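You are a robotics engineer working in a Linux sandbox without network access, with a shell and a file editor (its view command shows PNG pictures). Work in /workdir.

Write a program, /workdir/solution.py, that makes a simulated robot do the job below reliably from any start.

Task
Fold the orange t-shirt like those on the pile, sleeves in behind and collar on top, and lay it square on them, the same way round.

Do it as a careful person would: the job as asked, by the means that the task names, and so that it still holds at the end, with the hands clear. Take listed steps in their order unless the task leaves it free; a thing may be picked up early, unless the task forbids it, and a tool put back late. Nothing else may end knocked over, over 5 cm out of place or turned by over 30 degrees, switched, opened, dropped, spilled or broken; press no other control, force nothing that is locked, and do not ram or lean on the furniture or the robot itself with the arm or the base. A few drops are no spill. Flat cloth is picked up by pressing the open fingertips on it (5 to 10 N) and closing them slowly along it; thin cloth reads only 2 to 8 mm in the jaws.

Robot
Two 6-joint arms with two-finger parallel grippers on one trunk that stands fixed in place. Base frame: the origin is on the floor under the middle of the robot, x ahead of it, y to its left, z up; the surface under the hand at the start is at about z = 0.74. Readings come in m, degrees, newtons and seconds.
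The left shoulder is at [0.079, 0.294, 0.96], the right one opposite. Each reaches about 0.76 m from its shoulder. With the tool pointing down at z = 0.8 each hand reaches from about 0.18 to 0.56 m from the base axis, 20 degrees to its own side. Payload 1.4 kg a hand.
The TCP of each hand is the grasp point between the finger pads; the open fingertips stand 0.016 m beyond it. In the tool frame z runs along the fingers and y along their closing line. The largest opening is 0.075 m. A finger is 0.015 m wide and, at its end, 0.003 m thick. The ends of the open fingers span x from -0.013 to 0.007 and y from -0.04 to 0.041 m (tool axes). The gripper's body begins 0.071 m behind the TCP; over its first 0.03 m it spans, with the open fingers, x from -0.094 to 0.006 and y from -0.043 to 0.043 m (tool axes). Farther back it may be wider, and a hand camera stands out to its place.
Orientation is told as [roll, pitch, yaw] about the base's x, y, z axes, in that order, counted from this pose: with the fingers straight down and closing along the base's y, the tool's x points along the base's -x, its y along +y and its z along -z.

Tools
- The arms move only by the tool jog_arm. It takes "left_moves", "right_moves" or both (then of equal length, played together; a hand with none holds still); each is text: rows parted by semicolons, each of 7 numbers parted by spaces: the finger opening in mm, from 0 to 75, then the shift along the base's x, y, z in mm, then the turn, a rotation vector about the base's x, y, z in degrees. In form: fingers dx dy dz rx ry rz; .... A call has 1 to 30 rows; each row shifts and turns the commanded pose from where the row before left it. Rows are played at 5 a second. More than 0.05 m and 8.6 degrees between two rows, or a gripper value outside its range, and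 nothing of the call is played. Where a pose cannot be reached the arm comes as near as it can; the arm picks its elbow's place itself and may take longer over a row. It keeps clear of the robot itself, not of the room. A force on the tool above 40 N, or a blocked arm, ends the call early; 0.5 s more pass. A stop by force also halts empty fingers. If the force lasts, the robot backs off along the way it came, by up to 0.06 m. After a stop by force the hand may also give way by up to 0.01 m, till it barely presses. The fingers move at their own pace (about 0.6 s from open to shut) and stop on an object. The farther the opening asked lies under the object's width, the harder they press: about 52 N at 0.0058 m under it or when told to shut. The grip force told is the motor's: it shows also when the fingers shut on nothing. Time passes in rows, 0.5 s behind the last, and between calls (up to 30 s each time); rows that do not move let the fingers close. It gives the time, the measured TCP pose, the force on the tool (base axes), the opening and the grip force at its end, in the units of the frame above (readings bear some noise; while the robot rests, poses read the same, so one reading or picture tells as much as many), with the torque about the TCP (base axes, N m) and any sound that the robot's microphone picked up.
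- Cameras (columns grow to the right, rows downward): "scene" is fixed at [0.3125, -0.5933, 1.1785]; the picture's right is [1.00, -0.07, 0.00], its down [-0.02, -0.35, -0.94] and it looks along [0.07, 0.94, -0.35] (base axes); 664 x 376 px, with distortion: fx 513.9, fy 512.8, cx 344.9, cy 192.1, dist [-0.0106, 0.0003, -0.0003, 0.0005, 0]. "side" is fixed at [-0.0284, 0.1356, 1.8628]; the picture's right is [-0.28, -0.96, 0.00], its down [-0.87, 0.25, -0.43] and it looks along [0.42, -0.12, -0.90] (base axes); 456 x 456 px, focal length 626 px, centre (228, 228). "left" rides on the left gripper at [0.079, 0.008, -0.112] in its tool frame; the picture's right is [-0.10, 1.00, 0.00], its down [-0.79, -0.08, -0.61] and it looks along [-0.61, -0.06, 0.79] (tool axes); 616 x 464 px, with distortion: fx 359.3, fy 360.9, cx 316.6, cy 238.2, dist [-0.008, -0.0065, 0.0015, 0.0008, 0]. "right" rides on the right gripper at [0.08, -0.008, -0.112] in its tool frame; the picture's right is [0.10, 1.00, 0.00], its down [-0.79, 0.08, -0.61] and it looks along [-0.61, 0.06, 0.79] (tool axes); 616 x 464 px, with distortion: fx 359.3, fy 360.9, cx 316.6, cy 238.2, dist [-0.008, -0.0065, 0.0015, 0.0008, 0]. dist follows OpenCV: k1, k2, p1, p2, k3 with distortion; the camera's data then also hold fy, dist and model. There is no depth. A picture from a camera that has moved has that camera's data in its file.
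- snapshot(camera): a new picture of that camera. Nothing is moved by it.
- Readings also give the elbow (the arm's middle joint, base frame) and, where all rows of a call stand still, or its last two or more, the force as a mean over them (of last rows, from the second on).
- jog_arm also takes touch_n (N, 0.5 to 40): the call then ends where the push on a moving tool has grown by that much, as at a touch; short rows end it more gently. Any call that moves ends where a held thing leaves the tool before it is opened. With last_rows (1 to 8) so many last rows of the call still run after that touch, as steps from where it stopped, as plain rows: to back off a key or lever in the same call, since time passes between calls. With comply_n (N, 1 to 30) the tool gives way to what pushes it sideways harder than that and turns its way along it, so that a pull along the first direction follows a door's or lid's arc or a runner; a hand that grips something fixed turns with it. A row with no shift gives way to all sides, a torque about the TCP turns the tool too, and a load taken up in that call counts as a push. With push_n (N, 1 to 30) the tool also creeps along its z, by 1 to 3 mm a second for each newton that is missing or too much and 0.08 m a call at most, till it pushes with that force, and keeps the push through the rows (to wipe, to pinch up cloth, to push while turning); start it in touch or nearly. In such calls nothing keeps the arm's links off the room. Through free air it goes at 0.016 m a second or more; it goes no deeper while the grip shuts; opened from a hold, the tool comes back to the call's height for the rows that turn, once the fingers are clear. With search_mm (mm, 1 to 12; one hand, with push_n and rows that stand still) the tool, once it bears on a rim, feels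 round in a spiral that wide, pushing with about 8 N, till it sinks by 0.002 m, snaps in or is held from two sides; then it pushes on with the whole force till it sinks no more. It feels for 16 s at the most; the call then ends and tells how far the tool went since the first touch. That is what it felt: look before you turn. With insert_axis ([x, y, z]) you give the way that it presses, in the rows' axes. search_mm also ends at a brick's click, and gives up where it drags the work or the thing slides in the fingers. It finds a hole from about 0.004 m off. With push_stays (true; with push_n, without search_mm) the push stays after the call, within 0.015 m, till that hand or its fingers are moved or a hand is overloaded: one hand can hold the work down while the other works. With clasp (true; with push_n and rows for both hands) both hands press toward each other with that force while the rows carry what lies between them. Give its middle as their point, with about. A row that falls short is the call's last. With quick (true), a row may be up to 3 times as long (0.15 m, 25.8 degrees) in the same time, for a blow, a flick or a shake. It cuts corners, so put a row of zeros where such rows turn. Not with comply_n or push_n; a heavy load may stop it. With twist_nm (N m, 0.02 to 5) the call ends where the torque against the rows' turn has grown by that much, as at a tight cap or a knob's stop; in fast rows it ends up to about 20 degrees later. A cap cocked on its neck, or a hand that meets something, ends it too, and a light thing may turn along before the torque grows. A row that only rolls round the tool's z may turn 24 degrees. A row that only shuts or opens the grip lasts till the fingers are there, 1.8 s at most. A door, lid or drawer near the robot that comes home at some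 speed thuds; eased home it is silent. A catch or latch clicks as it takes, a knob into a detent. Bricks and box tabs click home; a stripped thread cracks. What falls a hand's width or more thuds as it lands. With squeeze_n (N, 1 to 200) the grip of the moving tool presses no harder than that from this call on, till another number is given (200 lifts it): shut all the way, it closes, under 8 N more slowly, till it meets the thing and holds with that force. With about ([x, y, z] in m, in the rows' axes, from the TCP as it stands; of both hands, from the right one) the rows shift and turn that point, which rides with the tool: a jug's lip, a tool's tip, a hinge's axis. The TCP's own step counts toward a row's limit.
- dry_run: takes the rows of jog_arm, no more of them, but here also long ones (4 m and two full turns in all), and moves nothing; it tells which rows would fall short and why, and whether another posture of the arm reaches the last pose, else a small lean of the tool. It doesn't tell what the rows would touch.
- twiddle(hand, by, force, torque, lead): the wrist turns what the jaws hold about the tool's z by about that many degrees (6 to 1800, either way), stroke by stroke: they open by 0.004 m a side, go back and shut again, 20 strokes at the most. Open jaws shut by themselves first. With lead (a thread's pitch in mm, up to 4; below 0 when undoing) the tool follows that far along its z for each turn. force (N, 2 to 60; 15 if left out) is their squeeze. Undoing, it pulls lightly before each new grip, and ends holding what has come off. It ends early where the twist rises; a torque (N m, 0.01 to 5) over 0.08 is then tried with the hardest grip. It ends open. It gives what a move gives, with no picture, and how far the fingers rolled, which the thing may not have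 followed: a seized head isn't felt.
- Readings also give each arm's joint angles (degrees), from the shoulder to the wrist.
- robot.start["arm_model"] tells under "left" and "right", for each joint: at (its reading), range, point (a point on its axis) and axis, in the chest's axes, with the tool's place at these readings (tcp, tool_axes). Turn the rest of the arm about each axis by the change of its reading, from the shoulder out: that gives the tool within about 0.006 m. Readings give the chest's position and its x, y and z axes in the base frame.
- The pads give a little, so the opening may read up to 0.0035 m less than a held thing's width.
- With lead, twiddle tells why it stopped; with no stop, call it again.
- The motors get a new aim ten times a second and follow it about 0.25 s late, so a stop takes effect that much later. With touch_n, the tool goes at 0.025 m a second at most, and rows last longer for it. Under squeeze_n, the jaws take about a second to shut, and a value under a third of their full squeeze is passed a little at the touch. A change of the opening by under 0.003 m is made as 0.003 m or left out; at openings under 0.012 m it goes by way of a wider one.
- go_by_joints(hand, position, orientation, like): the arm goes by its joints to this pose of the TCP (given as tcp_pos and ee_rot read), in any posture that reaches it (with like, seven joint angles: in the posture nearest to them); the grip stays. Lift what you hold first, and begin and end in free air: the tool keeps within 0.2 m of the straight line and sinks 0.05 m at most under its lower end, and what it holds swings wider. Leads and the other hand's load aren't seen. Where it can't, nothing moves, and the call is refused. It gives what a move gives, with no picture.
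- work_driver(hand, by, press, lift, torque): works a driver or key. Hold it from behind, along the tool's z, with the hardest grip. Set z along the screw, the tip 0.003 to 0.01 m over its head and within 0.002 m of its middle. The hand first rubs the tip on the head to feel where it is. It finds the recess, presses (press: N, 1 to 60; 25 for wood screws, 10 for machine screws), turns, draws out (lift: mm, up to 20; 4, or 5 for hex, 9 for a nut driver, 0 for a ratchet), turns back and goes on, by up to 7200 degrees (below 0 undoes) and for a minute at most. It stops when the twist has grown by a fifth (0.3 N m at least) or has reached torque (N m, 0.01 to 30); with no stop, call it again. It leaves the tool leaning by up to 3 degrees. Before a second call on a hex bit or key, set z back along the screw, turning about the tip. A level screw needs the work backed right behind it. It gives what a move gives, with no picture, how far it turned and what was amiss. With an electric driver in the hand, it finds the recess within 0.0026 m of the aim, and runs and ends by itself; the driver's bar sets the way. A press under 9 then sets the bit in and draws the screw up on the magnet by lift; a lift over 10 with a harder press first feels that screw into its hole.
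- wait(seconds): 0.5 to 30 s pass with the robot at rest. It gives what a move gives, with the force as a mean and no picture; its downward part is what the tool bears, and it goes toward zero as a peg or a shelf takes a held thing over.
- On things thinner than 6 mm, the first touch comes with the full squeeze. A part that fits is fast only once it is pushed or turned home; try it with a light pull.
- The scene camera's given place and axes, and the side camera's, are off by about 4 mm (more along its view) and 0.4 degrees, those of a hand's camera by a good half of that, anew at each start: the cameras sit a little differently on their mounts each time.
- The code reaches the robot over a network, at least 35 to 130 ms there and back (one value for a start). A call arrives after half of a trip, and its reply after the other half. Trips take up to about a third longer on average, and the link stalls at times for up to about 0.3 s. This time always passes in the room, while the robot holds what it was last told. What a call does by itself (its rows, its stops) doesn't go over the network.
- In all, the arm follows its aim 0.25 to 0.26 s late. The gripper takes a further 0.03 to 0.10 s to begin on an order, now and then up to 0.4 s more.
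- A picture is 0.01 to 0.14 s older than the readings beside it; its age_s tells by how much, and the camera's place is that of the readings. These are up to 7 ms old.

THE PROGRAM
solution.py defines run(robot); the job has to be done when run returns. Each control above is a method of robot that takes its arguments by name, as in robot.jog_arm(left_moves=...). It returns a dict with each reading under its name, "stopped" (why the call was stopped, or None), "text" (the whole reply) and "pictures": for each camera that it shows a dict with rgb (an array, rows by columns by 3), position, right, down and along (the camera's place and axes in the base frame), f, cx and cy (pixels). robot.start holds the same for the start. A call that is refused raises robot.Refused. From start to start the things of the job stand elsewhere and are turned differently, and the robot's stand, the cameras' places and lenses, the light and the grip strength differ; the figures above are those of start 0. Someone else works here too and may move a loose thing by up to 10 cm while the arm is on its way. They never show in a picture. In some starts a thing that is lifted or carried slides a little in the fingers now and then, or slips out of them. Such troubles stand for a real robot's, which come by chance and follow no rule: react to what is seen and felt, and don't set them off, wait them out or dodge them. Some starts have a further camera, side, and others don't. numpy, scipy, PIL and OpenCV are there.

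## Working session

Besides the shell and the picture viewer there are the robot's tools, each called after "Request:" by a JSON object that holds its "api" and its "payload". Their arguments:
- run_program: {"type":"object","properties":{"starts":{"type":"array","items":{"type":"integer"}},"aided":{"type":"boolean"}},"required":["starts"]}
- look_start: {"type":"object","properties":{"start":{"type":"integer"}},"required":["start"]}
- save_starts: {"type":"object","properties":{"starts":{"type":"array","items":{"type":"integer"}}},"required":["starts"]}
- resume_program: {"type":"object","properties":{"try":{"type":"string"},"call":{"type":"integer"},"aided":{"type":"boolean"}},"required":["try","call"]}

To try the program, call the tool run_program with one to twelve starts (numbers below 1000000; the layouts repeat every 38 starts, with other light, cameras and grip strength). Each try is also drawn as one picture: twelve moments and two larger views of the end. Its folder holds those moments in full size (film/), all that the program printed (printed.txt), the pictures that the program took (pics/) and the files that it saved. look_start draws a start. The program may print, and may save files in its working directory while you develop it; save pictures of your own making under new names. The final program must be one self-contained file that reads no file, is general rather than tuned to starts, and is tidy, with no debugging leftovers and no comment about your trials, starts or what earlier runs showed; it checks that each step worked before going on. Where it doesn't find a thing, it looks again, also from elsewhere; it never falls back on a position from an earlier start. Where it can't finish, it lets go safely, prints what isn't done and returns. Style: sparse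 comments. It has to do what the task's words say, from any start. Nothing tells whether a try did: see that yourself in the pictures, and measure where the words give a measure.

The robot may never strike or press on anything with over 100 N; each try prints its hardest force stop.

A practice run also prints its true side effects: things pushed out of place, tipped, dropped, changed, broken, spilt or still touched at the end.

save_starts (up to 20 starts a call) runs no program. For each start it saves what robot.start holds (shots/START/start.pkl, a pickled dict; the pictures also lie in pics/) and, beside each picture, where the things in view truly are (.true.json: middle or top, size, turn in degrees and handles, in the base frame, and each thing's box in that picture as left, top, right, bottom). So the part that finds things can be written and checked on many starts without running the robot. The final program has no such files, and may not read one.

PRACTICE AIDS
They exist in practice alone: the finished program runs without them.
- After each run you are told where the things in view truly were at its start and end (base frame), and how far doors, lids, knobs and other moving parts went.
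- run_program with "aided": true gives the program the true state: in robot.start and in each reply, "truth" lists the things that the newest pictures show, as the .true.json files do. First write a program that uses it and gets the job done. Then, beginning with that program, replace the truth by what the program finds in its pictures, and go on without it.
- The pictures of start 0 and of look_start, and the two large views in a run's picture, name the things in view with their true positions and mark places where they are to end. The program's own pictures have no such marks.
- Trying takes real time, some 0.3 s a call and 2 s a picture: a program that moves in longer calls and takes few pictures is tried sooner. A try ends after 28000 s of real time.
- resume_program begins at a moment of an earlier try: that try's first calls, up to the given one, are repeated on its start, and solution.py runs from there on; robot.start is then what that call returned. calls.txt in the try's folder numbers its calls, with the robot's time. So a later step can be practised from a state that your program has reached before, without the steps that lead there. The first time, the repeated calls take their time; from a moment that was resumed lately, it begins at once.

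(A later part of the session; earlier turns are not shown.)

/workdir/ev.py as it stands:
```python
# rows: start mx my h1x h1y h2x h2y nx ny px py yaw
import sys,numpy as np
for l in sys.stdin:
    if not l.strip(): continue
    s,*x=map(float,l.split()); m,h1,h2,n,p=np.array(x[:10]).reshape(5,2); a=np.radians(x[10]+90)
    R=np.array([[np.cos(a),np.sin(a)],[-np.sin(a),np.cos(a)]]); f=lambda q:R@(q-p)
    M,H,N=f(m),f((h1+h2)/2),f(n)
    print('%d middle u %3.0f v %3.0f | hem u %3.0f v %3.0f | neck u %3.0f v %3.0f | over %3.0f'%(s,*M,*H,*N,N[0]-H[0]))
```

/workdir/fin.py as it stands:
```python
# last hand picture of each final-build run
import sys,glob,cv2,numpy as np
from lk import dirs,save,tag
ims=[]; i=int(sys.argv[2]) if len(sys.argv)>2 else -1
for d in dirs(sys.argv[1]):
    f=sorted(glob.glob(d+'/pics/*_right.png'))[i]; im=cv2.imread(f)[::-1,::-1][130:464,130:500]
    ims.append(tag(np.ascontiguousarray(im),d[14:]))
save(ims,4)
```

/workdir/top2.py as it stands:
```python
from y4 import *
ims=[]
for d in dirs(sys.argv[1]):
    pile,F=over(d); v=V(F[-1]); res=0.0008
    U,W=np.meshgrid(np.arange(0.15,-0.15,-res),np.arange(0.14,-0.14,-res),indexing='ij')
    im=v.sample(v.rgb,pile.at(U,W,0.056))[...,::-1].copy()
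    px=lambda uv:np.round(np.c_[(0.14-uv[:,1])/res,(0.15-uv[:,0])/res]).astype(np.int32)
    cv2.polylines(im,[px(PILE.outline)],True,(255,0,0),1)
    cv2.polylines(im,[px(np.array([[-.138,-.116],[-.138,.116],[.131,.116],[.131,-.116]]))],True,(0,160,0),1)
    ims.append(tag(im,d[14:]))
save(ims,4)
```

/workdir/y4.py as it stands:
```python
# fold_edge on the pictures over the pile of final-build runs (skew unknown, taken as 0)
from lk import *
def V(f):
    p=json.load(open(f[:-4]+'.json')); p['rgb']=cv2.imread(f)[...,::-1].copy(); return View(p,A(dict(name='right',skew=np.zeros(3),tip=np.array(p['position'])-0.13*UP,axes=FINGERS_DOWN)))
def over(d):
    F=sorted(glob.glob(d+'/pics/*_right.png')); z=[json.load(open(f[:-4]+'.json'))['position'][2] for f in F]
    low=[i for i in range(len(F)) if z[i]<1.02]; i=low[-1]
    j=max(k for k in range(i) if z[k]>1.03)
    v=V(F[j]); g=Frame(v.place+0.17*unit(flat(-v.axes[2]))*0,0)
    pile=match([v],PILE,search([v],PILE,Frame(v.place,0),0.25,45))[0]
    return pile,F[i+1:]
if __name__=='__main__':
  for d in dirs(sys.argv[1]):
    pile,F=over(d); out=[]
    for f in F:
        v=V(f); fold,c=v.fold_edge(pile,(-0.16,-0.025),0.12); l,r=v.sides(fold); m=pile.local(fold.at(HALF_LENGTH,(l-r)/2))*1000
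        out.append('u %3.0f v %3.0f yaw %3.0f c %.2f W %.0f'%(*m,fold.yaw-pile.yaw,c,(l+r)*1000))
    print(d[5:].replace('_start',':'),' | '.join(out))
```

View /workdir/tmp/s.png

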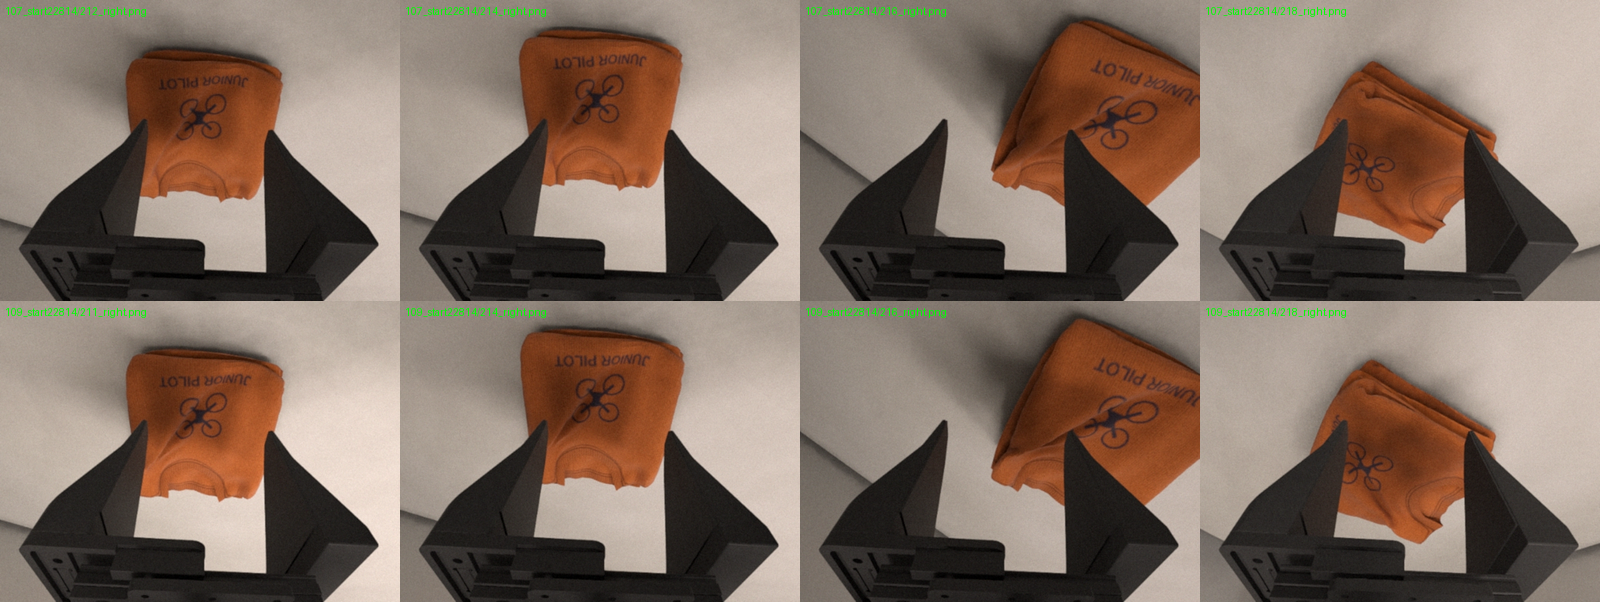

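Request:
{"api": "run_program", "payload": {"starts": [28514,28515,28516,28517,28518,28519,28520,28521,28522,28523,28528,28532]}}

```text
start 28514: the program ran to its end; ended at 242 s after 147 calls; force stops 0; side effects: none; picture: runs/110_start28514/film.png
truly, at the start (base frame, m): orange t-shirt middle [0.456, -0.115, 0.742], its own corners (two of the hem, then the upper outer ends) [[0.226, -0.283, 0.742], [0.223, 0.05, 0.742], [0.569, 0.138, 0.743], [0.573, -0.366, 0.743]], the middle of its top edge [0.659, -0.114, 0.742], 100% lying open; folded orange t-shirt middle [0.435, -0.554, 0.771], turned -66.0 degrees; folded orange t-shirt middle [0.442, -0.547, 0.75], turned -69.0 degrees
truly, at the end (base frame, m): orange t-shirt middle [0.426, -0.557, 0.793], its own corners (two of the hem, then the upper outer ends) [[0.497, -0.496, 0.79], [0.518, -0.537, 0.791], [0.446, -0.519, 0.789], [0.469, -0.575, 0.795]], the middle of its top edge [0.527, -0.515, 0.787], 29% lying open; folded orange t-shirt middle [0.436, -0.554, 0.771], turned -66.0 degrees; folded orange t-shirt middle [0.443, -0.547, 0.75], turned -69.0 degrees

start 28515: the program ran to its end; ended at 245 s after 155 calls; force stops 0; side effects: none; picture: runs/110_start28515/film.png
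truly, at the start (base frame, m): orange t-shirt middle [0.436, 0.065, 0.742], its own corners (two of the hem, then the upper outer ends) [[0.224, -0.126, 0.742], [0.188, 0.206, 0.742], [0.523, 0.328, 0.743], [0.577, -0.174, 0.743]], the middle of its top edge [0.638, 0.086, 0.742], 100% lying open; folded orange t-shirt middle [0.377, -0.415, 0.771], turned -111.0 degrees; folded orange t-shirt middle [0.387, -0.412, 0.75], turned -114.0 degrees
truly, at the end (base frame, m): orange t-shirt middle [0.377, -0.414, 0.794], its own corners (two of the hem, then the upper outer ends) [[0.482, -0.441, 0.795], [0.461, -0.463, 0.79], [0.354, -0.455, 0.795], [0.363, -0.426, 0.803]], the middle of its top edge [0.479, -0.449, 0.797], 27% lying open; folded orange t-shirt middle [0.381, -0.418, 0.771], turned -111.0 degrees; folded orange t-shirt middle [0.391, -0.414, 0.75], turned -113.0 degrees

start 28516: the program ran to its end; ended at 254 s after 149 calls; force stops 0; side effects: none; picture: runs/110_start28516/film.png
truly, at the start (base frame, m): orange t-shirt middle [0.466, 0.088, 0.742], its own corners (two of the hem, then the upper outer ends) [[0.206, -0.03, 0.742], [0.272, 0.296, 0.742], [0.628, 0.313, 0.743], [0.529, -0.182, 0.743]], the middle of its top edge [0.665, 0.048, 0.742], 100% lying open; folded orange t-shirt middle [0.415, -0.418, 0.771], turned -88.0 degrees; folded orange t-shirt middle [0.425, -0.413, 0.75], turned -90.0 degrees
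truly, at the end (base frame, m): orange t-shirt middle [0.406, -0.419, 0.794], its own corners (two of the hem, then the upper outer ends) [[0.502, -0.422, 0.792], [0.493, -0.428, 0.794], [0.424, -0.38, 0.791], [0.45, -0.47, 0.795]], the middle of its top edge [0.516, -0.4, 0.788], 26% lying open; folded orange t-shirt middle [0.415, -0.418, 0.771], turned -88.0 degrees; folded orange t-shirt middle [0.425, -0.413, 0.75], turned -90.0 degrees

start 28517: the program ran to its end; ended at 265 s after 163 calls; force stops 0; side effects: none; picture: runs/110_start28517/film.png
truly, at the start (base frame, m): orange t-shirt middle [0.425, 0.001, 0.742], its own corners (two of the hem, then the upper outer ends) [[0.191, -0.162, 0.742], [0.197, 0.171, 0.742], [0.544, 0.251, 0.743], [0.536, -0.253, 0.743]], the middle of its top edge [0.628, -0.003, 0.742], 100% lying open; folded orange t-shirt middle [0.493, -0.475, 0.771], turned -63.0 degrees; folded orange t-shirt middle [0.499, -0.47, 0.75], turned -66.0 degrees
truly, at the end (base frame, m): orange t-shirt middle [0.485, -0.475, 0.793], its own corners (two of the hem, then the upper outer ends) [[0.56, -0.421, 0.79], [0.575, -0.46, 0.79], [0.513, -0.475, 0.787], [0.529, -0.485, 0.797]], the middle of its top edge [0.582, -0.421, 0.788], 29% lying open; folded orange t-shirt middle [0.495, -0.475, 0.771], turned -63.0 degrees; folded orange t-shirt middle [0.502, -0.47, 0.75], turned -66.0 degrees

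start 28518: the program ran to its end; ended at 241 s after 148 calls; force stops 0; side effects: none; picture: runs/110_start28518/film.png
truly, at the start (base frame, m): orange t-shirt middle [0.534, -0.068, 0.742], its own corners (two of the hem, then the upper outer ends) [[0.303, -0.236, 0.742], [0.302, 0.097, 0.742], [0.648, 0.185, 0.743], [0.65, -0.32, 0.743]], the middle of its top edge [0.737, -0.067, 0.742], 100% lying open; folded orange t-shirt middle [0.45, -0.458, 0.771], turned -93.0 degrees; folded orange t-shirt middle [0.46, -0.458, 0.75], turned -95.0 degrees
truly, at the end (base frame, m): orange t-shirt middle [0.445, -0.462, 0.794], its own corners (two of the hem, then the upper outer ends) [[0.536, -0.45, 0.79], [0.53, -0.488, 0.79], [0.476, -0.429, 0.79], [0.479, -0.495, 0.795]], the middle of its top edge [0.552, -0.47, 0.787], 26% lying open; folded orange t-shirt middle [0.452, -0.458, 0.771], turned -93.0 degrees; folded orange t-shirt middle [0.462, -0.458, 0.75], turned -95.0 degrees

start 28519: the program ran to its end; ended at 245 s after 150 calls; force stops 0; side effects: none; picture: runs/110_start28519/film.png
truly, at the start (base frame, m): orange t-shirt middle [0.477, 0.115, 0.742], its own corners (two of the hem, then the upper outer ends) [[0.288, -0.099, 0.742], [0.214, 0.226, 0.742], [0.532, 0.387, 0.743], [0.645, -0.105, 0.743]], the middle of its top edge [0.675, 0.161, 0.742], 100% lying open; folded orange t-shirt middle [0.398, -0.341, 0.771], turned -87.0 degrees; folded orange t-shirt middle [0.409, -0.336, 0.75], turned -89.0 degrees
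truly, at the end (base frame, m): orange t-shirt middle [0.394, -0.344, 0.793], its own corners (two of the hem, then the upper outer ends) [[0.491, -0.324, 0.79], [0.5, -0.36, 0.794], [0.434, -0.303, 0.791], [0.425, -0.376, 0.796]], the middle of its top edge [0.497, -0.35, 0.791], 27% lying open; folded orange t-shirt middle [0.401, -0.341, 0.771], turned -87.0 degrees; folded orange t-shirt middle [0.412, -0.335, 0.75], turned -90.0 degrees

start 28520: the program ran to its end; ended at 254 s after 145 calls; force stops 0; side effects: none; picture: runs/110_start28520/film.png
truly, at the start (base frame, m): orange t-shirt middle [0.457, -0.118, 0.742], its own corners (two of the hem, then the upper outer ends) [[0.2, -0.242, 0.742], [0.258, 0.086, 0.742], [0.614, 0.111, 0.743], [0.527, -0.386, 0.743]], the middle of its top edge [0.657, -0.153, 0.742], 100% lying open; folded orange t-shirt middle [0.416, -0.551, 0.771], turned -102.0 degrees; folded orange t-shirt middle [0.426, -0.553, 0.75], turned -105.0 degrees
truly, at the end (base frame, m): orange t-shirt middle [0.411, -0.545, 0.793], its own corners (two of the hem, then the upper outer ends) [[0.514, -0.554, 0.791], [0.497, -0.587, 0.79], [0.422, -0.566, 0.79], [0.415, -0.553, 0.803]], the middle of its top edge [0.515, -0.565, 0.792], 28% lying open; folded orange t-shirt middle [0.419, -0.552, 0.771], turned -102.0 degrees; folded orange t-shirt middle [0.429, -0.553, 0.75], turned -105.0 degrees

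start 28521: the program ran to its end; ended at 257 s after 150 calls; force stops 0; side effects: none; picture: runs/110_start28521/film.png
truly, at the start (base frame, m): orange t-shirt middle [0.475, -0.065, 0.742], its own corners (two of the hem, then the upper outer ends) [[0.252, -0.242, 0.742], [0.236, 0.091, 0.742], [0.578, 0.193, 0.743], [0.602, -0.311, 0.743]], the middle of its top edge [0.678, -0.055, 0.742], 100% lying open; folded orange t-shirt middle [0.333, -0.47, 0.771], turned -98.0 degrees; folded orange t-shirt middle [0.343, -0.474, 0.75], turned -100.0 degrees
truly, at the end (base frame, m): orange t-shirt middle [0.319, -0.464, 0.794], its own corners (two of the hem, then the upper outer ends) [[0.43, -0.463, 0.796], [0.412, -0.484, 0.797], [0.335, -0.449, 0.787], [0.311, -0.485, 0.793]], the middle of its top edge [0.422, -0.479, 0.795], 27% lying open; folded orange t-shirt middle [0.335, -0.47, 0.771], turned -98.0 degrees; folded orange t-shirt middle [0.345, -0.474, 0.75], turned -101.0 degrees

start 28522: the program ran to its end; ended at 252 s after 156 calls; force stops 0; side effects: none; picture: runs/110_start28522/film.png
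truly, at the start (base frame, m): orange t-shirt middle [0.51, -0.018, 0.742], its own corners (two of the hem, then the upper outer ends) [[0.264, -0.161, 0.742], [0.296, 0.17, 0.742], [0.648, 0.223, 0.743], [0.6, -0.28, 0.743]], the middle of its top edge [0.712, -0.037, 0.742], 100% lying open; folded orange t-shirt middle [0.506, -0.468, 0.771], turned -90.0 degrees; folded orange t-shirt middle [0.516, -0.465, 0.75], turned -92.0 degrees
truly, at the end (base frame, m): orange t-shirt middle [0.505, -0.467, 0.794], its own corners (two of the hem, then the upper outer ends) [[0.607, -0.449, 0.79], [0.604, -0.484, 0.79], [0.508, -0.521, 0.791], [0.535, -0.486, 0.804]], the middle of its top edge [0.606, -0.471, 0.793], 27% lying open; folded orange t-shirt middle [0.508, -0.469, 0.771], turned -90.0 degrees; folded orange t-shirt middle [0.519, -0.465, 0.75], turned -92.0 degrees

start 28523: the program ran to its end; ended at 245 s after 150 calls; force stops 0; side effects: none; picture: runs/110_start28523/film.png
truly, at the start (base frame, m): orange t-shirt middle [0.528, -0.036, 0.742], its own corners (two of the hem, then the upper outer ends) [[0.306, -0.215, 0.742], [0.288, 0.118, 0.742], [0.628, 0.222, 0.743], [0.657, -0.281, 0.743]], the middle of its top edge [0.731, -0.024, 0.742], 100% lying open; folded orange t-shirt middle [0.408, -0.416, 0.771], turned -103.0 degrees; folded orange t-shirt middle [0.418, -0.416, 0.75], turned -106.0 degrees
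truly, at the end (base frame, m): orange t-shirt middle [0.403, -0.406, 0.794], its own corners (two of the hem, then the upper outer ends) [[0.508, -0.419, 0.791], [0.495, -0.445, 0.79], [0.417, -0.367, 0.792], [0.403, -0.419, 0.791]], the middle of its top edge [0.505, -0.426, 0.795], 28% lying open; folded orange t-shirt middle [0.419, -0.416, 0.771], turned -103.0 degrees; folded orange t-shirt middle [0.428, -0.417, 0.75], turned -105.0 degrees

start 28528: the program ran to its end; ended at 249 s after 153 calls; force stops 0; side effects: none; picture: runs/110_start28528/film.png
truly, at the start (base frame, m): orange t-shirt middle [0.496, -0.025, 0.742], its own corners (two of the hem, then the upper outer ends) [[0.286, -0.218, 0.742], [0.246, 0.113, 0.742], [0.58, 0.239, 0.743], [0.64, -0.262, 0.743]], the middle of its top edge [0.697, -0.001, 0.742], 100% lying open; folded orange t-shirt middle [0.425, -0.506, 0.771], turned -88.0 degrees; folded orange t-shirt middle [0.435, -0.502, 0.75], turned -91.0 degrees
truly, at the end (base frame, m): orange t-shirt middle [0.422, -0.507, 0.794], its own corners (two of the hem, then the upper outer ends) [[0.527, -0.495, 0.793], [0.512, -0.503, 0.795], [0.423, -0.465, 0.79], [0.454, -0.549, 0.795]], the middle of its top edge [0.526, -0.503, 0.793], 25% lying open; folded orange t-shirt middle [0.428, -0.507, 0.771], turned -88.0 degrees; folded orange t-shirt middle [0.437, -0.502, 0.75], turned -91.0 degrees

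start 28532: the program ran to its end; ended at 245 s after 148 calls; force stops 0; side effects: none; picture: runs/110_start28532/film.png
truly, at the start (base frame, m): orange t-shirt middle [0.448, -0.113, 0.742], its own corners (two of the hem, then the upper outer ends) [[0.197, -0.248, 0.742], [0.24, 0.082, 0.742], [0.594, 0.123, 0.743], [0.529, -0.378, 0.743]], the middle of its top edge [0.649, -0.139, 0.742], 100% lying open; folded orange t-shirt middle [0.429, -0.522, 0.771], turned -64.0 degrees; folded orange t-shirt middle [0.436, -0.517, 0.75], turned -66.0 degrees
truly, at the end (base frame, m): orange t-shirt middle [0.423, -0.524, 0.793], its own corners (two of the hem, then the upper outer ends) [[0.5, -0.472, 0.794], [0.496, -0.49, 0.795], [0.431, -0.48, 0.79], [0.469, -0.534, 0.795]], the middle of its top edge [0.523, -0.478, 0.788], 28% lying open; folded orange t-shirt middle [0.43, -0.523, 0.771], turned -64.0 degrees; folded orange t-shirt middle [0.436, -0.517, 0.75], turned -66.0 degrees
```

```bash
cd /workdir; cmp solution.py final_110.py && echo same; for d in runs/110_*; do echo "$d: $(cat $d/printed.txt)"; done; python3 ev.py <<'E'
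28514 426 -557 497 -496 518 -537 527 -515 436 -554 -66
28515 377 -414 482 -441 461 -463 479 -449 381 -418 -111
28516 406 -419 502 -422 493 -428 516 -400 415 -418 -88
28517 485 -475 560 -421 575 -460 582 -421 495 -475 -63
28518 445 -462 536 -450 530 -488 552 -470 452 -458 -93
28519 394 -344 491 -324 500 -360 497 -350 401 -341 -87
28520 411 -545 514 -554 497 -587 515 -565 419 -552 -102
28521 319 -464 430 -463 412 -484 422 -479 335 -470 -98
28522 505 -467 607 -449 604 -484 606 -471 508 -469 -90
28523 403 -406 508 -419 495 -445 505 -426 419 -416 -103
28528 422 -507 527 -495 512 -503 526 -503 428 -507 -88
28532 423 -524 500 -472 496 -490 523 -478 430 -523 -64
E
python3 top2.py 110; cp tmp/s.png tmp/s_top.png; python3 fin.py 110; python3 y4.py 110
```

```text
same
runs/110_start28514: 
runs/110_start28515: 
runs/110_start28516: 
runs/110_start28517: 
runs/110_start28518: 
runs/110_start28519: 
runs/110_start28520: 
runs/110_start28521: 
runs/110_start28522: 
runs/110_start28523: 
runs/110_start28528: 
runs/110_start28532: 
28514 middle u -10 v   1 | hem u  81 v   5 | neck u  99 v  -1 | over  18
28515 middle u  -5 v   2 | hem u  97 v   1 | neck u 103 v   6 | over   6
28516 middle u  -9 v  -1 | hem u  82 v -10 | neck u 102 v  14 | over  19
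28517 middle u  -9 v   5 | hem u  80 v  -2 | neck u 102 v   9 | over  22
28518 middle u  -7 v  -4 | hem u  81 v  -7 | neck u 100 v  -7 | over  19
28519 middle u  -7 v  -3 | hem u  94 v  -6 | neck u  95 v -14 | over   1
28520 middle u  -9 v   5 | hem u  88 v  -0 | neck u  97 v   7 | over   8
28521 middle u -17 v   4 | hem u  86 v   9 | neck u  87 v   3 | over   2
28522 middle u  -3 v   2 | hem u  98 v   2 | neck u  98 v  -2 | over   0
28523 middle u -18 v   6 | hem u  84 v   3 | neck u  86 v  10 | over   2
28528 middle u  -6 v   0 | hem u  92 v   5 | neck u  98 v   1 | over   6
28532 middle u  -7 v   2 | hem u  80 v   8 | neck u 103 v  -0 | over  24
110:28514 u  32 v -20 yaw  -9 c 0.36 W 201 | u -14 v  -2 yaw  -2 c 0.12 W 203
110:28515 u  21 v  -4 yaw  -4 c 0.32 W 192 | u  -0 v  -5 yaw  -0 c 0.27 W 191
110:28516 u  33 v  -9 yaw -12 c 0.34 W 179 | u -16 v   3 yaw   1 c 0.12 W 173
110:28517 u  40 v -14 yaw  -9 c 0.36 W 196 | u -13 v   2 yaw  -1 c 0.13 W 200
110:28518 u  40 v  -1 yaw  -4 c 0.36 W 184 | u -16 v   4 yaw   0 c 0.12 W 183
110:28519 u  32 v   3 yaw  -1 c 0.35 W 190 | u  -3 v  -4 yaw  -2 c 0.28 W 190
110:28520 u  33 v  -4 yaw  -7 c 0.34 W 198 | u -14 v   4 yaw  -1 c 0.13 W 196
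110:28521 u  32 v  -2 yaw  -4 c 0.33 W 191 | u -13 v  -0 yaw  -2 c 0.13 W 184
110:28522 u  41 v  -2 yaw  -8 c 0.32 W 186 | u  -6 v   3 yaw  -2 c 0.19 W 184
110:28523 u  22 v   3 yaw   0 c 0.33 W 193 | u  -5 v   9 yaw  -0 c 0.14 W 194
110:28528 u  34 v   1 yaw  -5 c 0.37 W 184 | u  -5 v  -3 yaw  -2 c 0.24 W 181
110:28532 u  31 v -10 yaw  -7 c 0.35 W 190 | u -13 v   2 yaw  -1 c 0.13 W 188
```

View /workdir/tmp/s_top.png

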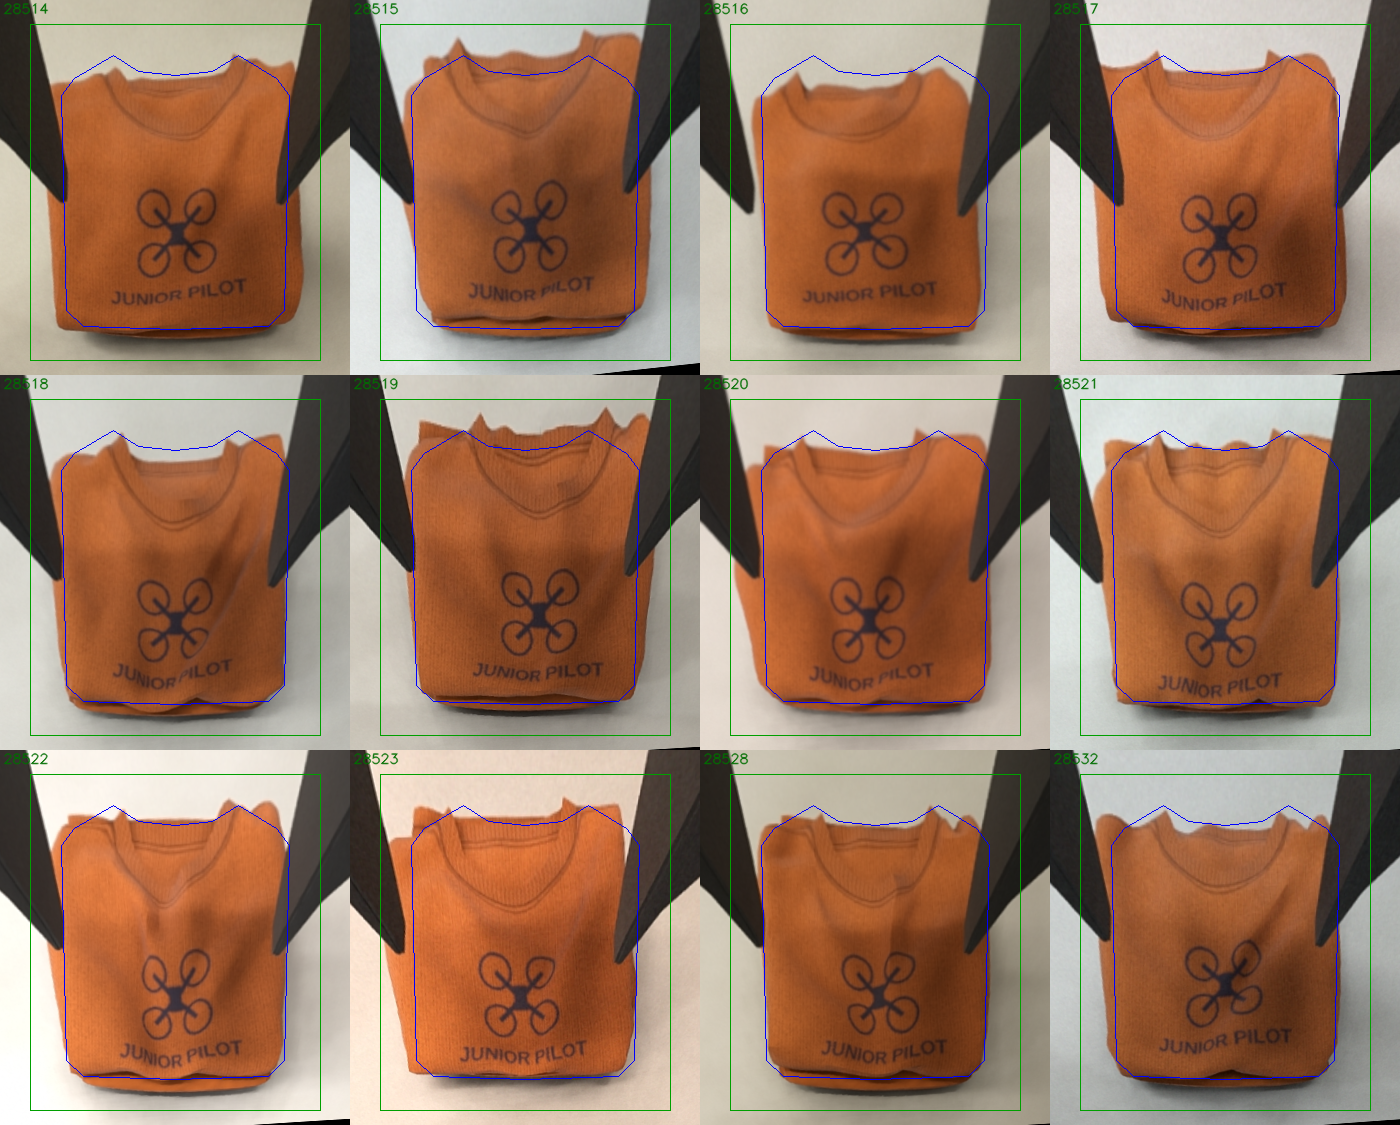

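View /workdir/tmp/s.png

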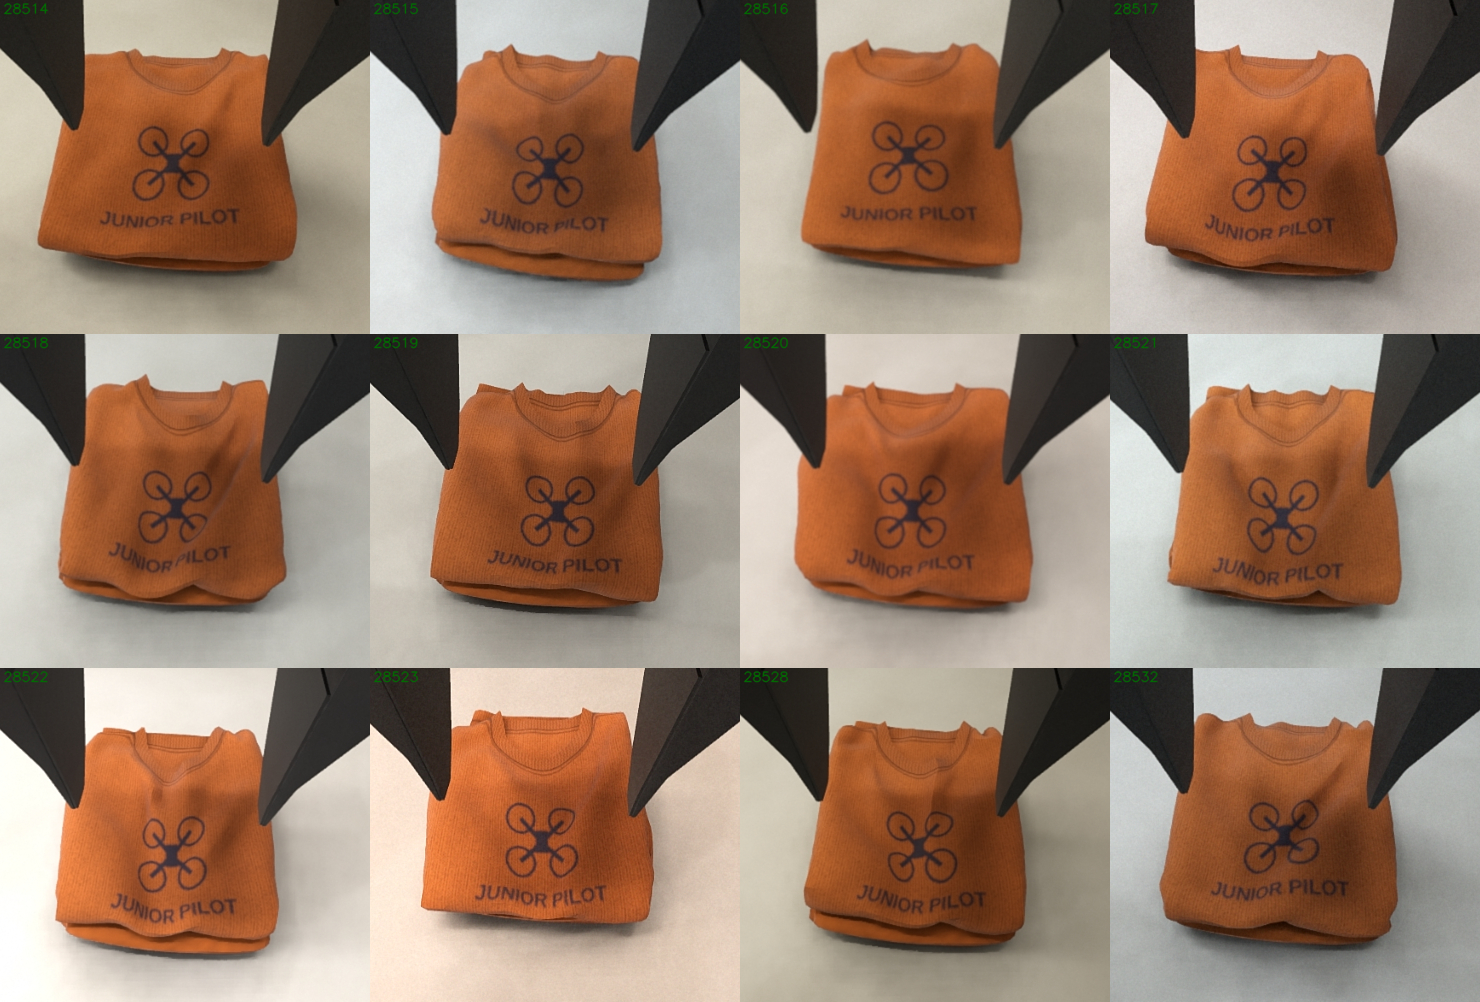

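```bash
cd /workdir && sed -n 1,420p solution.py
```

```text
"""Fold the t-shirt like those on the pile and lay it on them.

The shirt lies back up. It is slid within reach, its sides are folded in and its shoulders are brought over
to the hem. The packet is turned round on the table, towed onto the pile by a corner and pulled square by its fold.
Lengths are in m and angles in degrees; u runs from hem to collar and v to the left of it.
"""
import re
from collections import namedtuple
from contextlib import suppress
from itertools import product

import cv2
import numpy as np
from scipy.optimize import least_squares
from scipy.spatial.transform import Rotation

TABLE = 0.74
UP = np.array([0.0, 0.0, 1.0])
FINGERS_DOWN = np.diag([-1.0, 1.0, -1.0])
FINGERTIPS = np.array([-0.003, 0.0, 0.016])
WRIST_LEVER = 0.206
CAMERA = np.array([0.082, 0.0, -0.128])
CAMERA_ROOM = 0.194

Pose = namedtuple('Pose', 'tip axes opening')
Shape = namedtuple('Shape', 'outline heights')
Grip = namedtuple('Grip', 'depth gap tilt thickness')


class Trouble(Exception):
    """A step that could not be done."""


def mirrored(half):
    half = np.array(half)
    return np.vstack([half, half[-2::-1] * [1, -1]])


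SHIRT = Shape(mirrored([(0, 0), (0, 0.1665), (0.265, 0.168), (0.25, 0.203), (0.34, 0.26), (0.38, 0.195),
                        (0.405, 0.142), (0.44, 0.067), (0.453, 0.053), (0.44, 0.03), (0.435, 0)]), [0.003])
PILE = Shape(mirrored([(-0.113, 0), (-0.111, 0.074), (-0.098, 0.087), (0.074, 0.091), (0.088, 0.081),
                       (0.106, 0.05), (0.093, 0.03), (0.09, 0)]), [0.01, 0.032])
PILE_TOP = 0.042
PILE_LENGTH = 0.218
PILE_WIDTH = 0.189
TRUNK = 0.224
HALF_LENGTH = 0.104
HALF_WIDTH = 0.086
CLEAR_SHADOW = 0.17
CLEAR_OUTLINE = 0.08
CLEAR_FLAP = 0.15
TRAIL = 0.18
TOW_HEIGHT = 0.16
LEAD = np.array([-0.085, -0.084])
HEM_GRIP = Grip(0.025, 0.005, 3, 0.005)
SLEEVE_GRIP = Grip(0.022, 0.006, 5, 0.005)
SHOULDER_GRIP = Grip(0.026, 0.006, 5, 0.018)
PACKET_GRIP = Grip(0.028, 0.008, 15, 0.022)

# On their way to the hem the shoulders come down late, or they would drag the lower half along.
SHOULDER_ARC = [0, 0.049, 0.095, 0.138, 0.165, 0.158, 0.126, 0.086, 0.028]
SHOULDER_END = {'right': 0.031, 'left': 0.039}
# Ways off the cloth that stroke its pinched edge flat: onward, height, lean, opening.
HEM_RELEASE = [(0, 0.018, 22, 0.024), (0, 0.018, 22, 0.024), (0.008, 0.019, 22, 0.024), (0.016, 0.02, 22, 0.024),
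               (0.025, 0.021, 22, 0.024), (0.025, 0.045, 16, 0.024), (0.025, 0.07, 10, 0.024)]
SLEEVE_RELEASE = [(0.004, 0.025, 13, 0.008), (0.008, 0.025, 12, 0.016), (0.012, 0.025, 10, 0.024),
                  (0.02, 0.023, 8, 0.024), (0.03, 0.023, 4, 0.024), (0.038, 0.03, 0, 0.024),
                  (0.035, 0.05, 0, 0.024), (0.02, 0.085, 0, 0.024)]
PACKET_RELEASE = [(0, 0, 20, 0.012), (0.004, 0.002, 20, 0.022), (0.012, 0.003, 20, 0.026), (0.022, 0.004, 20, 0.026),
                  (0.035, 0.006, 14, 0.026), (0.05, 0.02, 8, 0.026), (0.05, 0.05, 0, 0.026), (0.03, 0.09, 0, 0.026)]
# The same for a shoulder: share of the stroke, height, opening.
SHOULDER_RELEASE = [(0, 0.028, 0), (0, 0.028, 0), (0.1, 0.028, 0.01), (0.2, 0.028, 0.018), (0.3, 0.028, 0.024),
                    (0.5, 0.024, 0.024), (0.8, 0.024, 0.024), (1, 0.034, 0.024), (1, 0.07, 0.024), (0.5, 0.11, 0.024)]
# The way of fingertips that get under a flap on the pile and turn it back: onward, height, lean.
FLAP_SWEEP = [(-0.02, 0.055, 35), (-0.02, 0.024, 35), (0.012, 0.024, 35), (0.04, 0.028, 35), (0.075, 0.029, 30),
              (0.105, 0.034, 25), (0.115, 0.09, 25)]


def unit(vector):
    return vector / np.linalg.norm(vector)


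def turn(axis, angle):
    return Rotation.from_rotvec(unit(axis) * angle, degrees=True).as_matrix()


def toward(heading):
    return turn(UP, heading)[:, 0]


def heading_of(vector):
    return np.degrees(np.arctan2(vector[1], vector[0]))


def wrapped(angle, period=360):
    return (angle + period / 2) % period - period / 2


def flat(vector):
    return vector * [1, 1, 0]


def raised(point, height):
    return np.r_[point[:2], TABLE + height]


def upright(yaw):
    return turn(UP, yaw) @ FINGERS_DOWN


def pointed(axes, direction, angle):
    """The tool's axes with the fingertips swung toward a level direction."""
    return turn(np.cross(direction, UP), angle) @ axes


def blend(first, second, share):
    step = Rotation.from_matrix(second @ first.T).as_rotvec()
    return Rotation.from_rotvec(step * share).as_matrix() @ first


def shares(count):
    return np.arange(1, count + 1) / count


def bow(share):
    """Height profile, from 0 over 1 to 0, along which cloth is carried over its fold."""
    return (1.03 - np.hypot(2 * share - 1, 0.25)) / 0.78


def outside(points, outline):
    """Signed distance of points from a polyline that has the inside on its right."""
    start, run = outline[:-1], np.diff(outline, axis=0)
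    offset = points[:, None] - start
    offset -= np.clip((offset * run).sum(2) / (run * run).sum(1), 0, 1)[..., None] * run
    distance = np.linalg.norm(offset, axis=2)
    left = run[:, 0] * offset[..., 1] - run[:, 1] * offset[..., 0]
    nearest = (distance - 1e-4 * np.abs(left) / np.linalg.norm(run, axis=1)).argmin(1)
    rows = np.arange(len(points))
    return distance[rows, nearest] * np.sign(left[rows, nearest])


class Frame:
    """A place and a direction on the table."""

    def __init__(self, origin, yaw):
        self.origin, self.yaw = raised(origin, 0), yaw
        self.u, self.v = toward(yaw), toward(yaw + 90)

    def at(self, u, v, height=0.0):
        return self.origin + np.multiply.outer(u, self.u) + np.multiply.outer(v, self.v) + height * UP

    def local(self, points):
        return (points - self.origin) @ np.c_[self.u, self.v]

    def gap(self, other):
        return np.linalg.norm(self.origin - other.origin), abs(wrapped(self.yaw - other.yaw))


class View:
    """A picture, sorted into orange cloth, bare ground and dark parts that may hide cloth."""

    def __init__(self, picture, arm=None):
        self.arm, self.reading = arm, arm.reading if arm else None
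        self.rgb, self.place = picture['rgb'], np.array(picture['position'])
        self.axes = np.array([picture['right'], picture['down'], picture['along']])
        self.lens = np.array([[picture['f'], 0, picture['cx']], [0, picture.get('fy', picture['f']), picture['cy']],
                              [0, 0, 1]], float)
        self.distortion = np.array(picture.get('dist', np.zeros(5)), float)

        red, green, blue = cv2.split(cv2.GaussianBlur(self.rgb, (0, 0), 0.8).astype(float))
        orange = (red - blue > 0.4 * (red + 10)) & (red > 1.25 * green) & (red > 45)
        self.cloth = cv2.morphologyEx(orange.astype(np.uint8), cv2.MORPH_OPEN, np.ones((3, 3)))
        dark = (red < 0.45 * np.percentile(red, 80)) & ~orange
        dark = cv2.dilate(cv2.morphologyEx(dark.astype(np.uint8), cv2.MORPH_OPEN, np.ones((5, 5))), np.ones((11, 11)))
        dark[:3] = dark[-3:] = dark[:, :3] = dark[:, -3:] = 1
        self.label = np.where(self.cloth, 1, np.where(dark, 0, -1)).astype(np.float32)
        contours = cv2.findContours(self.cloth, cv2.RETR_EXTERNAL, cv2.CHAIN_APPROX_NONE)[0]
        rim = np.vstack([np.zeros((1, 2), int)] + [contour[::5, 0] for contour in contours if len(contour) > 60])
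        self.rim = self.rays(rim[dark[rim[:, 1], rim[:, 0]] == 0])

    def rays(self, pixels):
        if not len(pixels):
            return np.zeros((0, 3))
        plane = cv2.undistortPoints(pixels.astype(float)[:, None], self.lens, self.distortion)[:, 0]
        return np.c_[plane, np.ones(len(plane))]

    def camera(self, skew=None):
        """The camera's true place and axes."""
        if not self.arm:
            return self.place, self.axes
        shift, swing = self.arm.error(self.reading, self.arm.skew if skew is None else skew)
        return self.reading.tip + shift + swing @ (self.place - self.reading.tip), self.axes @ swing.T

    def ground(self, rays, height, skew=None, shift=0):
        place, axes = self.camera(skew)
        place, rays = place + shift, rays @ axes
        return place + rays * ((TABLE + height - place[2]) / np.minimum(rays[:, 2], -0.01))[:, None]

    def sample(self, image, points):
        """The image's values where the points of a grid appear, 0 outside the picture."""
        place, axes = self.camera()
        x, y, depth = np.moveaxis((points - place) @ axes.T, -1, 0)
        x, y = x / np.maximum(depth, 1e-3), y / np.maximum(depth, 1e-3)
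        k1, k2, p1, p2, k3 = self.distortion
        r2 = np.minimum(x * x + y * y, 2)
        radial = 1 + r2 * (k1 + r2 * (k2 + r2 * k3))
        column = self.lens[0, 0] * (x * radial + 2 * p1 * x * y + p2 * (r2 + 2 * x * x)) + self.lens[0, 2]
        row = self.lens[1, 1] * (y * radial + 2 * p2 * x * y + p1 * (r2 + 2 * y * y)) + self.lens[1, 2]
        column[(depth < 0.02) | (r2 >= 2)] = -9
        return cv2.remap(image, column.astype(np.float32), row.astype(np.float32), cv2.INTER_LINEAR)

    def corner(self, guess, direction, thickness, pile):
        """The shirt's outermost point in a direction, near a guess; None where no such point shows."""
        radius, grid = 0.05, np.arange(-0.05, 0.05, 0.001)
        points = Frame(guess, 0).at(*np.meshgrid(grid, grid), thickness / 2)
        mask = (self.sample(self.label, points) > 0.5) & (np.hypot(*np.meshgrid(grid, grid)) < radius)
        mask[mask] = outside(pile.local(points[mask]), PILE.outline) > 0.012
        count, patches = cv2.connectedComponents(mask.astype(np.uint8))
        sizes = np.bincount(patches[mask], minlength=count)
        if sizes.max() < 150:
            return None
        found = outermost(points[patches == sizes.argmax()], direction)
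        if (found - guess) @ direction > radius - 0.015:
            return None
        # The corner's height is unknown, so the guess decides where on the line of sight it lies.
        sight = found - self.camera()[0]
        sight = flat(sight) / sight[2]
        height = np.clip((guess - found) @ sight / (sight @ sight), -thickness / 2, thickness / 2)
        return raised(found + sight * height, 0)

    def hem(self, strip):
        """The u at which a strip of cloth begins, on this hand's side of it."""
        us, vs = np.meshgrid(np.arange(-0.05, 0.07, 0.001), self.arm.side * np.arange(0.03, 0.07, 0.004))
        return np.median(np.where(self.sample(self.label, strip.at(us, vs, 0.004)) > 0.5, us, 0.07).min(1))

    def fold_edge(self, near, span, length):
        """The clearest edge of cloth on the pile that runs across a frame, within a span of its u.

        Gives a frame on the edge, and how clearly it shows by its shadow or outline.
        """
        shade = np.log(self.rgb.astype(np.float32) @ np.float32([1, 0, 2.5]) + 20)
        cloth = cv2.morphologyEx(self.cloth, cv2.MORPH_CLOSE, np.ones((15, 15)))
        us, vs = np.meshgrid(np.arange(*span, 0.001), np.linspace(-length / 2, length / 2, 31), indexing='ij')
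        lines = []
        for yaw in near.yaw + np.arange(-22, 22.1, 0.5):
            frame = Frame(near.origin, yaw)
            level, inside = (self.sample(image, frame.at(us, vs, PILE_TOP + 0.008)) for image in (shade, cloth))
            shadow = np.clip(level[12:] - level[6:-6], 0, 0.4) * inside[:-12]
            outline = 0.2 * inside[8:-4] * (1 - inside[4:-8])
            steps = cv2.GaussianBlur(np.maximum(shadow, outline).astype(np.float32), (1, 0), 0, sigmaY=1.5)
            clearness = np.sort(steps, axis=1)[:, :20].mean(1)
            lines.append((Frame(frame.at(us[clearness.argmax() + 6, 0], 0), yaw), clearness.max()))
        return max(lines, key=lambda line: line[1])

    def sides(self, fold):
        """How far the cloth on the pile reaches to the left and to the right of a frame on its fold."""
        us, vs = np.meshgrid(np.arange(0.03, 0.1, 0.004), np.arange(0, 0.2, 0.001))
        return [np.median((vs * (self.sample(self.label, fold.at(us, side * vs, PILE_TOP + 0.008)) > 0.5)).max(0))
                for side in (1, -1)]


def search(views, shape, guess, distance, angle, avoid=None):
    """The rough frame of a shape near a guess, or None."""
    cell, size = 0.01, int((distance + 0.55) / 0.01)
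    grid = np.arange(-size, size + 1) * cell
    points = Frame(guess.origin, 0).at(*np.meshgrid(grid, grid, indexing='ij'), shape.heights[-1])
    seen = np.clip(sum(view.sample(view.label, points) for view in views), -1, 1)
    if avoid is not None:
        frame, other = avoid
        seen[outside(frame.local(points.reshape(-1, 3)), other.outline).reshape(seen.shape) < 0.02] = -0.3
    best = (0.3, None)
    for yaw in guess.yaw + np.arange(-angle, angle + 1, 3):
        inside = np.zeros((111, 111), np.uint8)
        corners = Frame(np.zeros(3), yaw).at(*shape.outline.T)[:, 1::-1] / cell + 55
        cv2.fillPoly(inside, [np.round(corners).astype(np.int32)], 1)
        weight = 2.0 * inside - cv2.dilate(inside, np.ones((7, 7)))
        score = cv2.matchTemplate(seen, weight.astype(np.float32), cv2.TM_CCORR) / np.abs(weight).sum()
        row, column = np.unravel_index(score.argmax(), score.shape)
        if score.max() > best[0]:
            best = (score.max(), Frame(points[row + 55, column + 55], yaw))
    return best[1]


def match(views, shape, guess, calibrate=False):
    """Fit a shape's outline to the cloth's rim. Gives its frame and the share of the rim near it that fits."""
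    arms = list(dict.fromkeys(view.arm for view in views))
    doubt = np.r_[0.3, 0.3, 60, np.repeat([3 if calibrate else arm.doubt for arm in arms], 3),
                  [0.005, 0.005, 0.003] * len(views)]

    def unpack(x):
        x = (x * doubt).reshape(-1, 3)
        frame = Frame(guess.origin + x[0], guess.yaw + x[0, 2])
        return frame, {arm: arm.skew + x[1 + n] for n, arm in enumerate(arms)}, x[1 + len(arms):]

    def misfits(x, rims):
        frame, skews, shifts = unpack(x)
        return [np.min([outside(frame.local(view.ground(rim, height, skews[view.arm], shift)), shape.outline)
                        for height in shape.heights], axis=0) for view, rim, shift in zip(views, rims, shifts)]

    x, rims = np.zeros(len(doubt)), [view.rim for view in views]
    for gate in (0.045, 0.02, 0.008):
        near = [rim[np.abs(misfit) < gate] for rim, misfit in zip(rims, misfits(x, rims))]
        x = least_squares(lambda x: np.r_[np.arcsinh(np.concatenate(misfits(x, near)) / (gate / 4)) * 0.6, x],
                          x, max_nfev=12).x
    frame, skews, _ = unpack(x)
    misfit = np.abs(np.concatenate(misfits(x, rims)))
    quality = (misfit < 0.004).sum() / max((misfit < 0.025).sum(), 60)
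    if calibrate and quality > 0.8:
        for arm in arms:
            arm.skew, arm.doubt = skews[arm], 1.0
    return frame, quality


def silhouette(views, frame, height, pile):
    """The cloth round a frame's origin as points in u and v; each hand's picture rules on its own side."""
    cell = 0.002
    u, v = np.meshgrid(np.arange(-0.32, 0.32, cell), np.arange(-0.32, 0.32, cell), indexing='ij')
    points = frame.at(u, v, height)
    right, left = (view.sample(view.label, points) for view in views)
    own, other = np.where(points[..., 1] < frame.origin[1], [right, left], [left, right])
    cloth, ground = own > 0, (own < 0) | ((own == 0) & (other < 0))
    to_cloth, to_ground = (cv2.distanceTransform((~part).astype(np.uint8), cv2.DIST_L2, 3) for part in (cloth, ground))
    mask = (to_cloth < np.minimum(to_ground, 0.06 / cell)).astype(np.uint8)
    rim = frame.local(pile.at(*(PILE.outline * 1.15).T))
    cv2.fillPoly(mask, [np.round((rim[:, ::-1] + 0.32) / cell).astype(np.int32)], 0)
    mask = cv2.morphologyEx(mask, cv2.MORPH_OPEN, np.ones((3, 3)))
    count, patches = cv2.connectedComponents(mask)
    central = np.bincount(patches[np.hypot(u, v) < 0.16], minlength=count + 1)[1:]
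    if central.max() * cell ** 2 < 0.01:
        return None
    patch = (patches == central.argmax() + 1).astype(np.uint8)
    cv2.drawContours(patch, cv2.findContours(patch, cv2.RETR_EXTERNAL, cv2.CHAIN_APPROX_NONE)[0], -1, 1, -1)
    return frame.at(u[patch > 0], v[patch > 0])


def box(points, yaw):
    """The frame at the middle of the smallest rectangle round the points, and its length and width."""
    def limits(angle):
        return np.percentile(Frame(np.zeros(3), angle).local(points), [1.5, 98.5], axis=0)

    yaw = min(yaw + np.arange(-45, 45, 0.5), key=lambda angle: np.ptp(limits(angle), axis=0).prod())
    return Frame(Frame(np.zeros(3), yaw).at(*limits(yaw).mean(0)), yaw), np.ptp(limits(yaw), axis=0) / 0.97


def outermost(points, direction):
    reach = points @ direction
    found = points[reach > reach.max() - 0.003].mean(0)
    return found + direction * (reach.max() - found @ direction)


def table_edge(views, hem):
    """The x of the table's near edge: the first long, straight drop in brightness before the hem."""
    xs, ys = np.arange(hem, 0.12, -0.002), np.arange(-0.28, 0.29, 0.01)
    steps = np.zeros(len(xs) - 6)
    for view in views:
        shade = np.log(cv2.GaussianBlur(view.rgb, (0, 0), 1).astype(np.float32) + 8)
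        for slope in np.arange(-0.042, 0.043, 0.014):
            points = Frame(np.zeros(3), 0).at(xs[:, None] + slope * ys, ys + 0 * xs[:, None])
            label, level = view.sample(view.label, points), view.sample(shade, points)
            usable = (label[:-6] < -0.9) & (label[6:] < 0.1) & (level[6:].min(2) > 2)
            change = (level[1:-5] - level[5:-1]).mean(2)
            for row in np.flatnonzero(usable.sum(1) >= 15):
                steps[row] = max(steps[row], np.percentile(change[row, usable[row]], 25))
    found = np.flatnonzero(steps > 0.06)
    return max(xs[found[0] + 5], hem - 0.075) if len(found) else hem - 0.02


class Arm:
    """An arm's readings, the pose that it was last told, and what it can reach.

    Its wrist is skewed against the readings. Poses are true ones, except for `reading` and `command`.
    """

    def __init__(self, name, side, start):
        self.name, self.side = name, side
        self.skew, self.doubt = np.zeros(3), 3.0
        model, chest = start['arm_model'][name], np.array(start['chest position'])
        points, axes, roll = model['point'] + chest, np.array(model['tool_axes']).T, np.array(model['axis'][6])
        wrist = points[6] + roll * ((points[5] - points[6]) @ roll)
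        tip = model['tcp'] + chest + axes @ FINGERTIPS
        self.base = raised(points[0], 0)
        self.shoulder = np.array([np.linalg.norm(flat(points[1] - points[0])), points[1, 2]])
        self.links = np.linalg.norm([points[3] - points[1], points[4] - points[3], wrist - points[4]], axis=1)
        self.to_wrist = axes.T @ (wrist - tip)
        zero = np.r_[np.array(model['at'])[[1, 3, 4]] - self.joints(tip, axes)[0][:3], 90, 0]
        self.ranges = np.array(model['range'])[[1, 3, 4, 5, 6]] - zero[:, None]
        self.read(start)
        self.command = self.reading

    def read(self, reply):
        axes = Rotation.from_euler('xyz', reply[f'{self.name}_ee_rot'], degrees=True).as_matrix() @ FINGERS_DOWN
        self.reading = Pose(reply[f'{self.name}_tcp_pos'] + axes @ FINGERTIPS, axes, reply[f'{self.name}_width'])

    def error(self, reading, skew):
        """The hand's true shift and turn from a reading. An upright hand straight ahead has no shift."""
        fingers, level = reading.axes[:, 2], toward(self.bearing(reading.tip) + 90)
        hinges = np.array([level, unit(np.cross(level, fingers)), fingers])
        shift = np.radians(skew[0]) * WRIST_LEVER * (np.cross(level, fingers) + toward(0))
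        return shift, Rotation.from_rotvec(skew @ hinges, degrees=True).as_matrix()

    def actual(self, reading):
        shift, swing = self.error(reading, self.skew)
        return Pose(reading.tip + shift, swing @ reading.axes, reading.opening)

    def told(self, pose):
        """The reading at which the hand truly has a pose."""
        reading = pose
        for _ in range(3):
            shift, swing = self.error(reading, self.skew)
            reading = Pose(pose.tip - shift, swing.T @ pose.axes, pose.opening)
        return reading

    @property
    def tip(self):
        return self.actual(self.reading).tip

    @property
    def aim(self):
        return self.actual(self.command)
```

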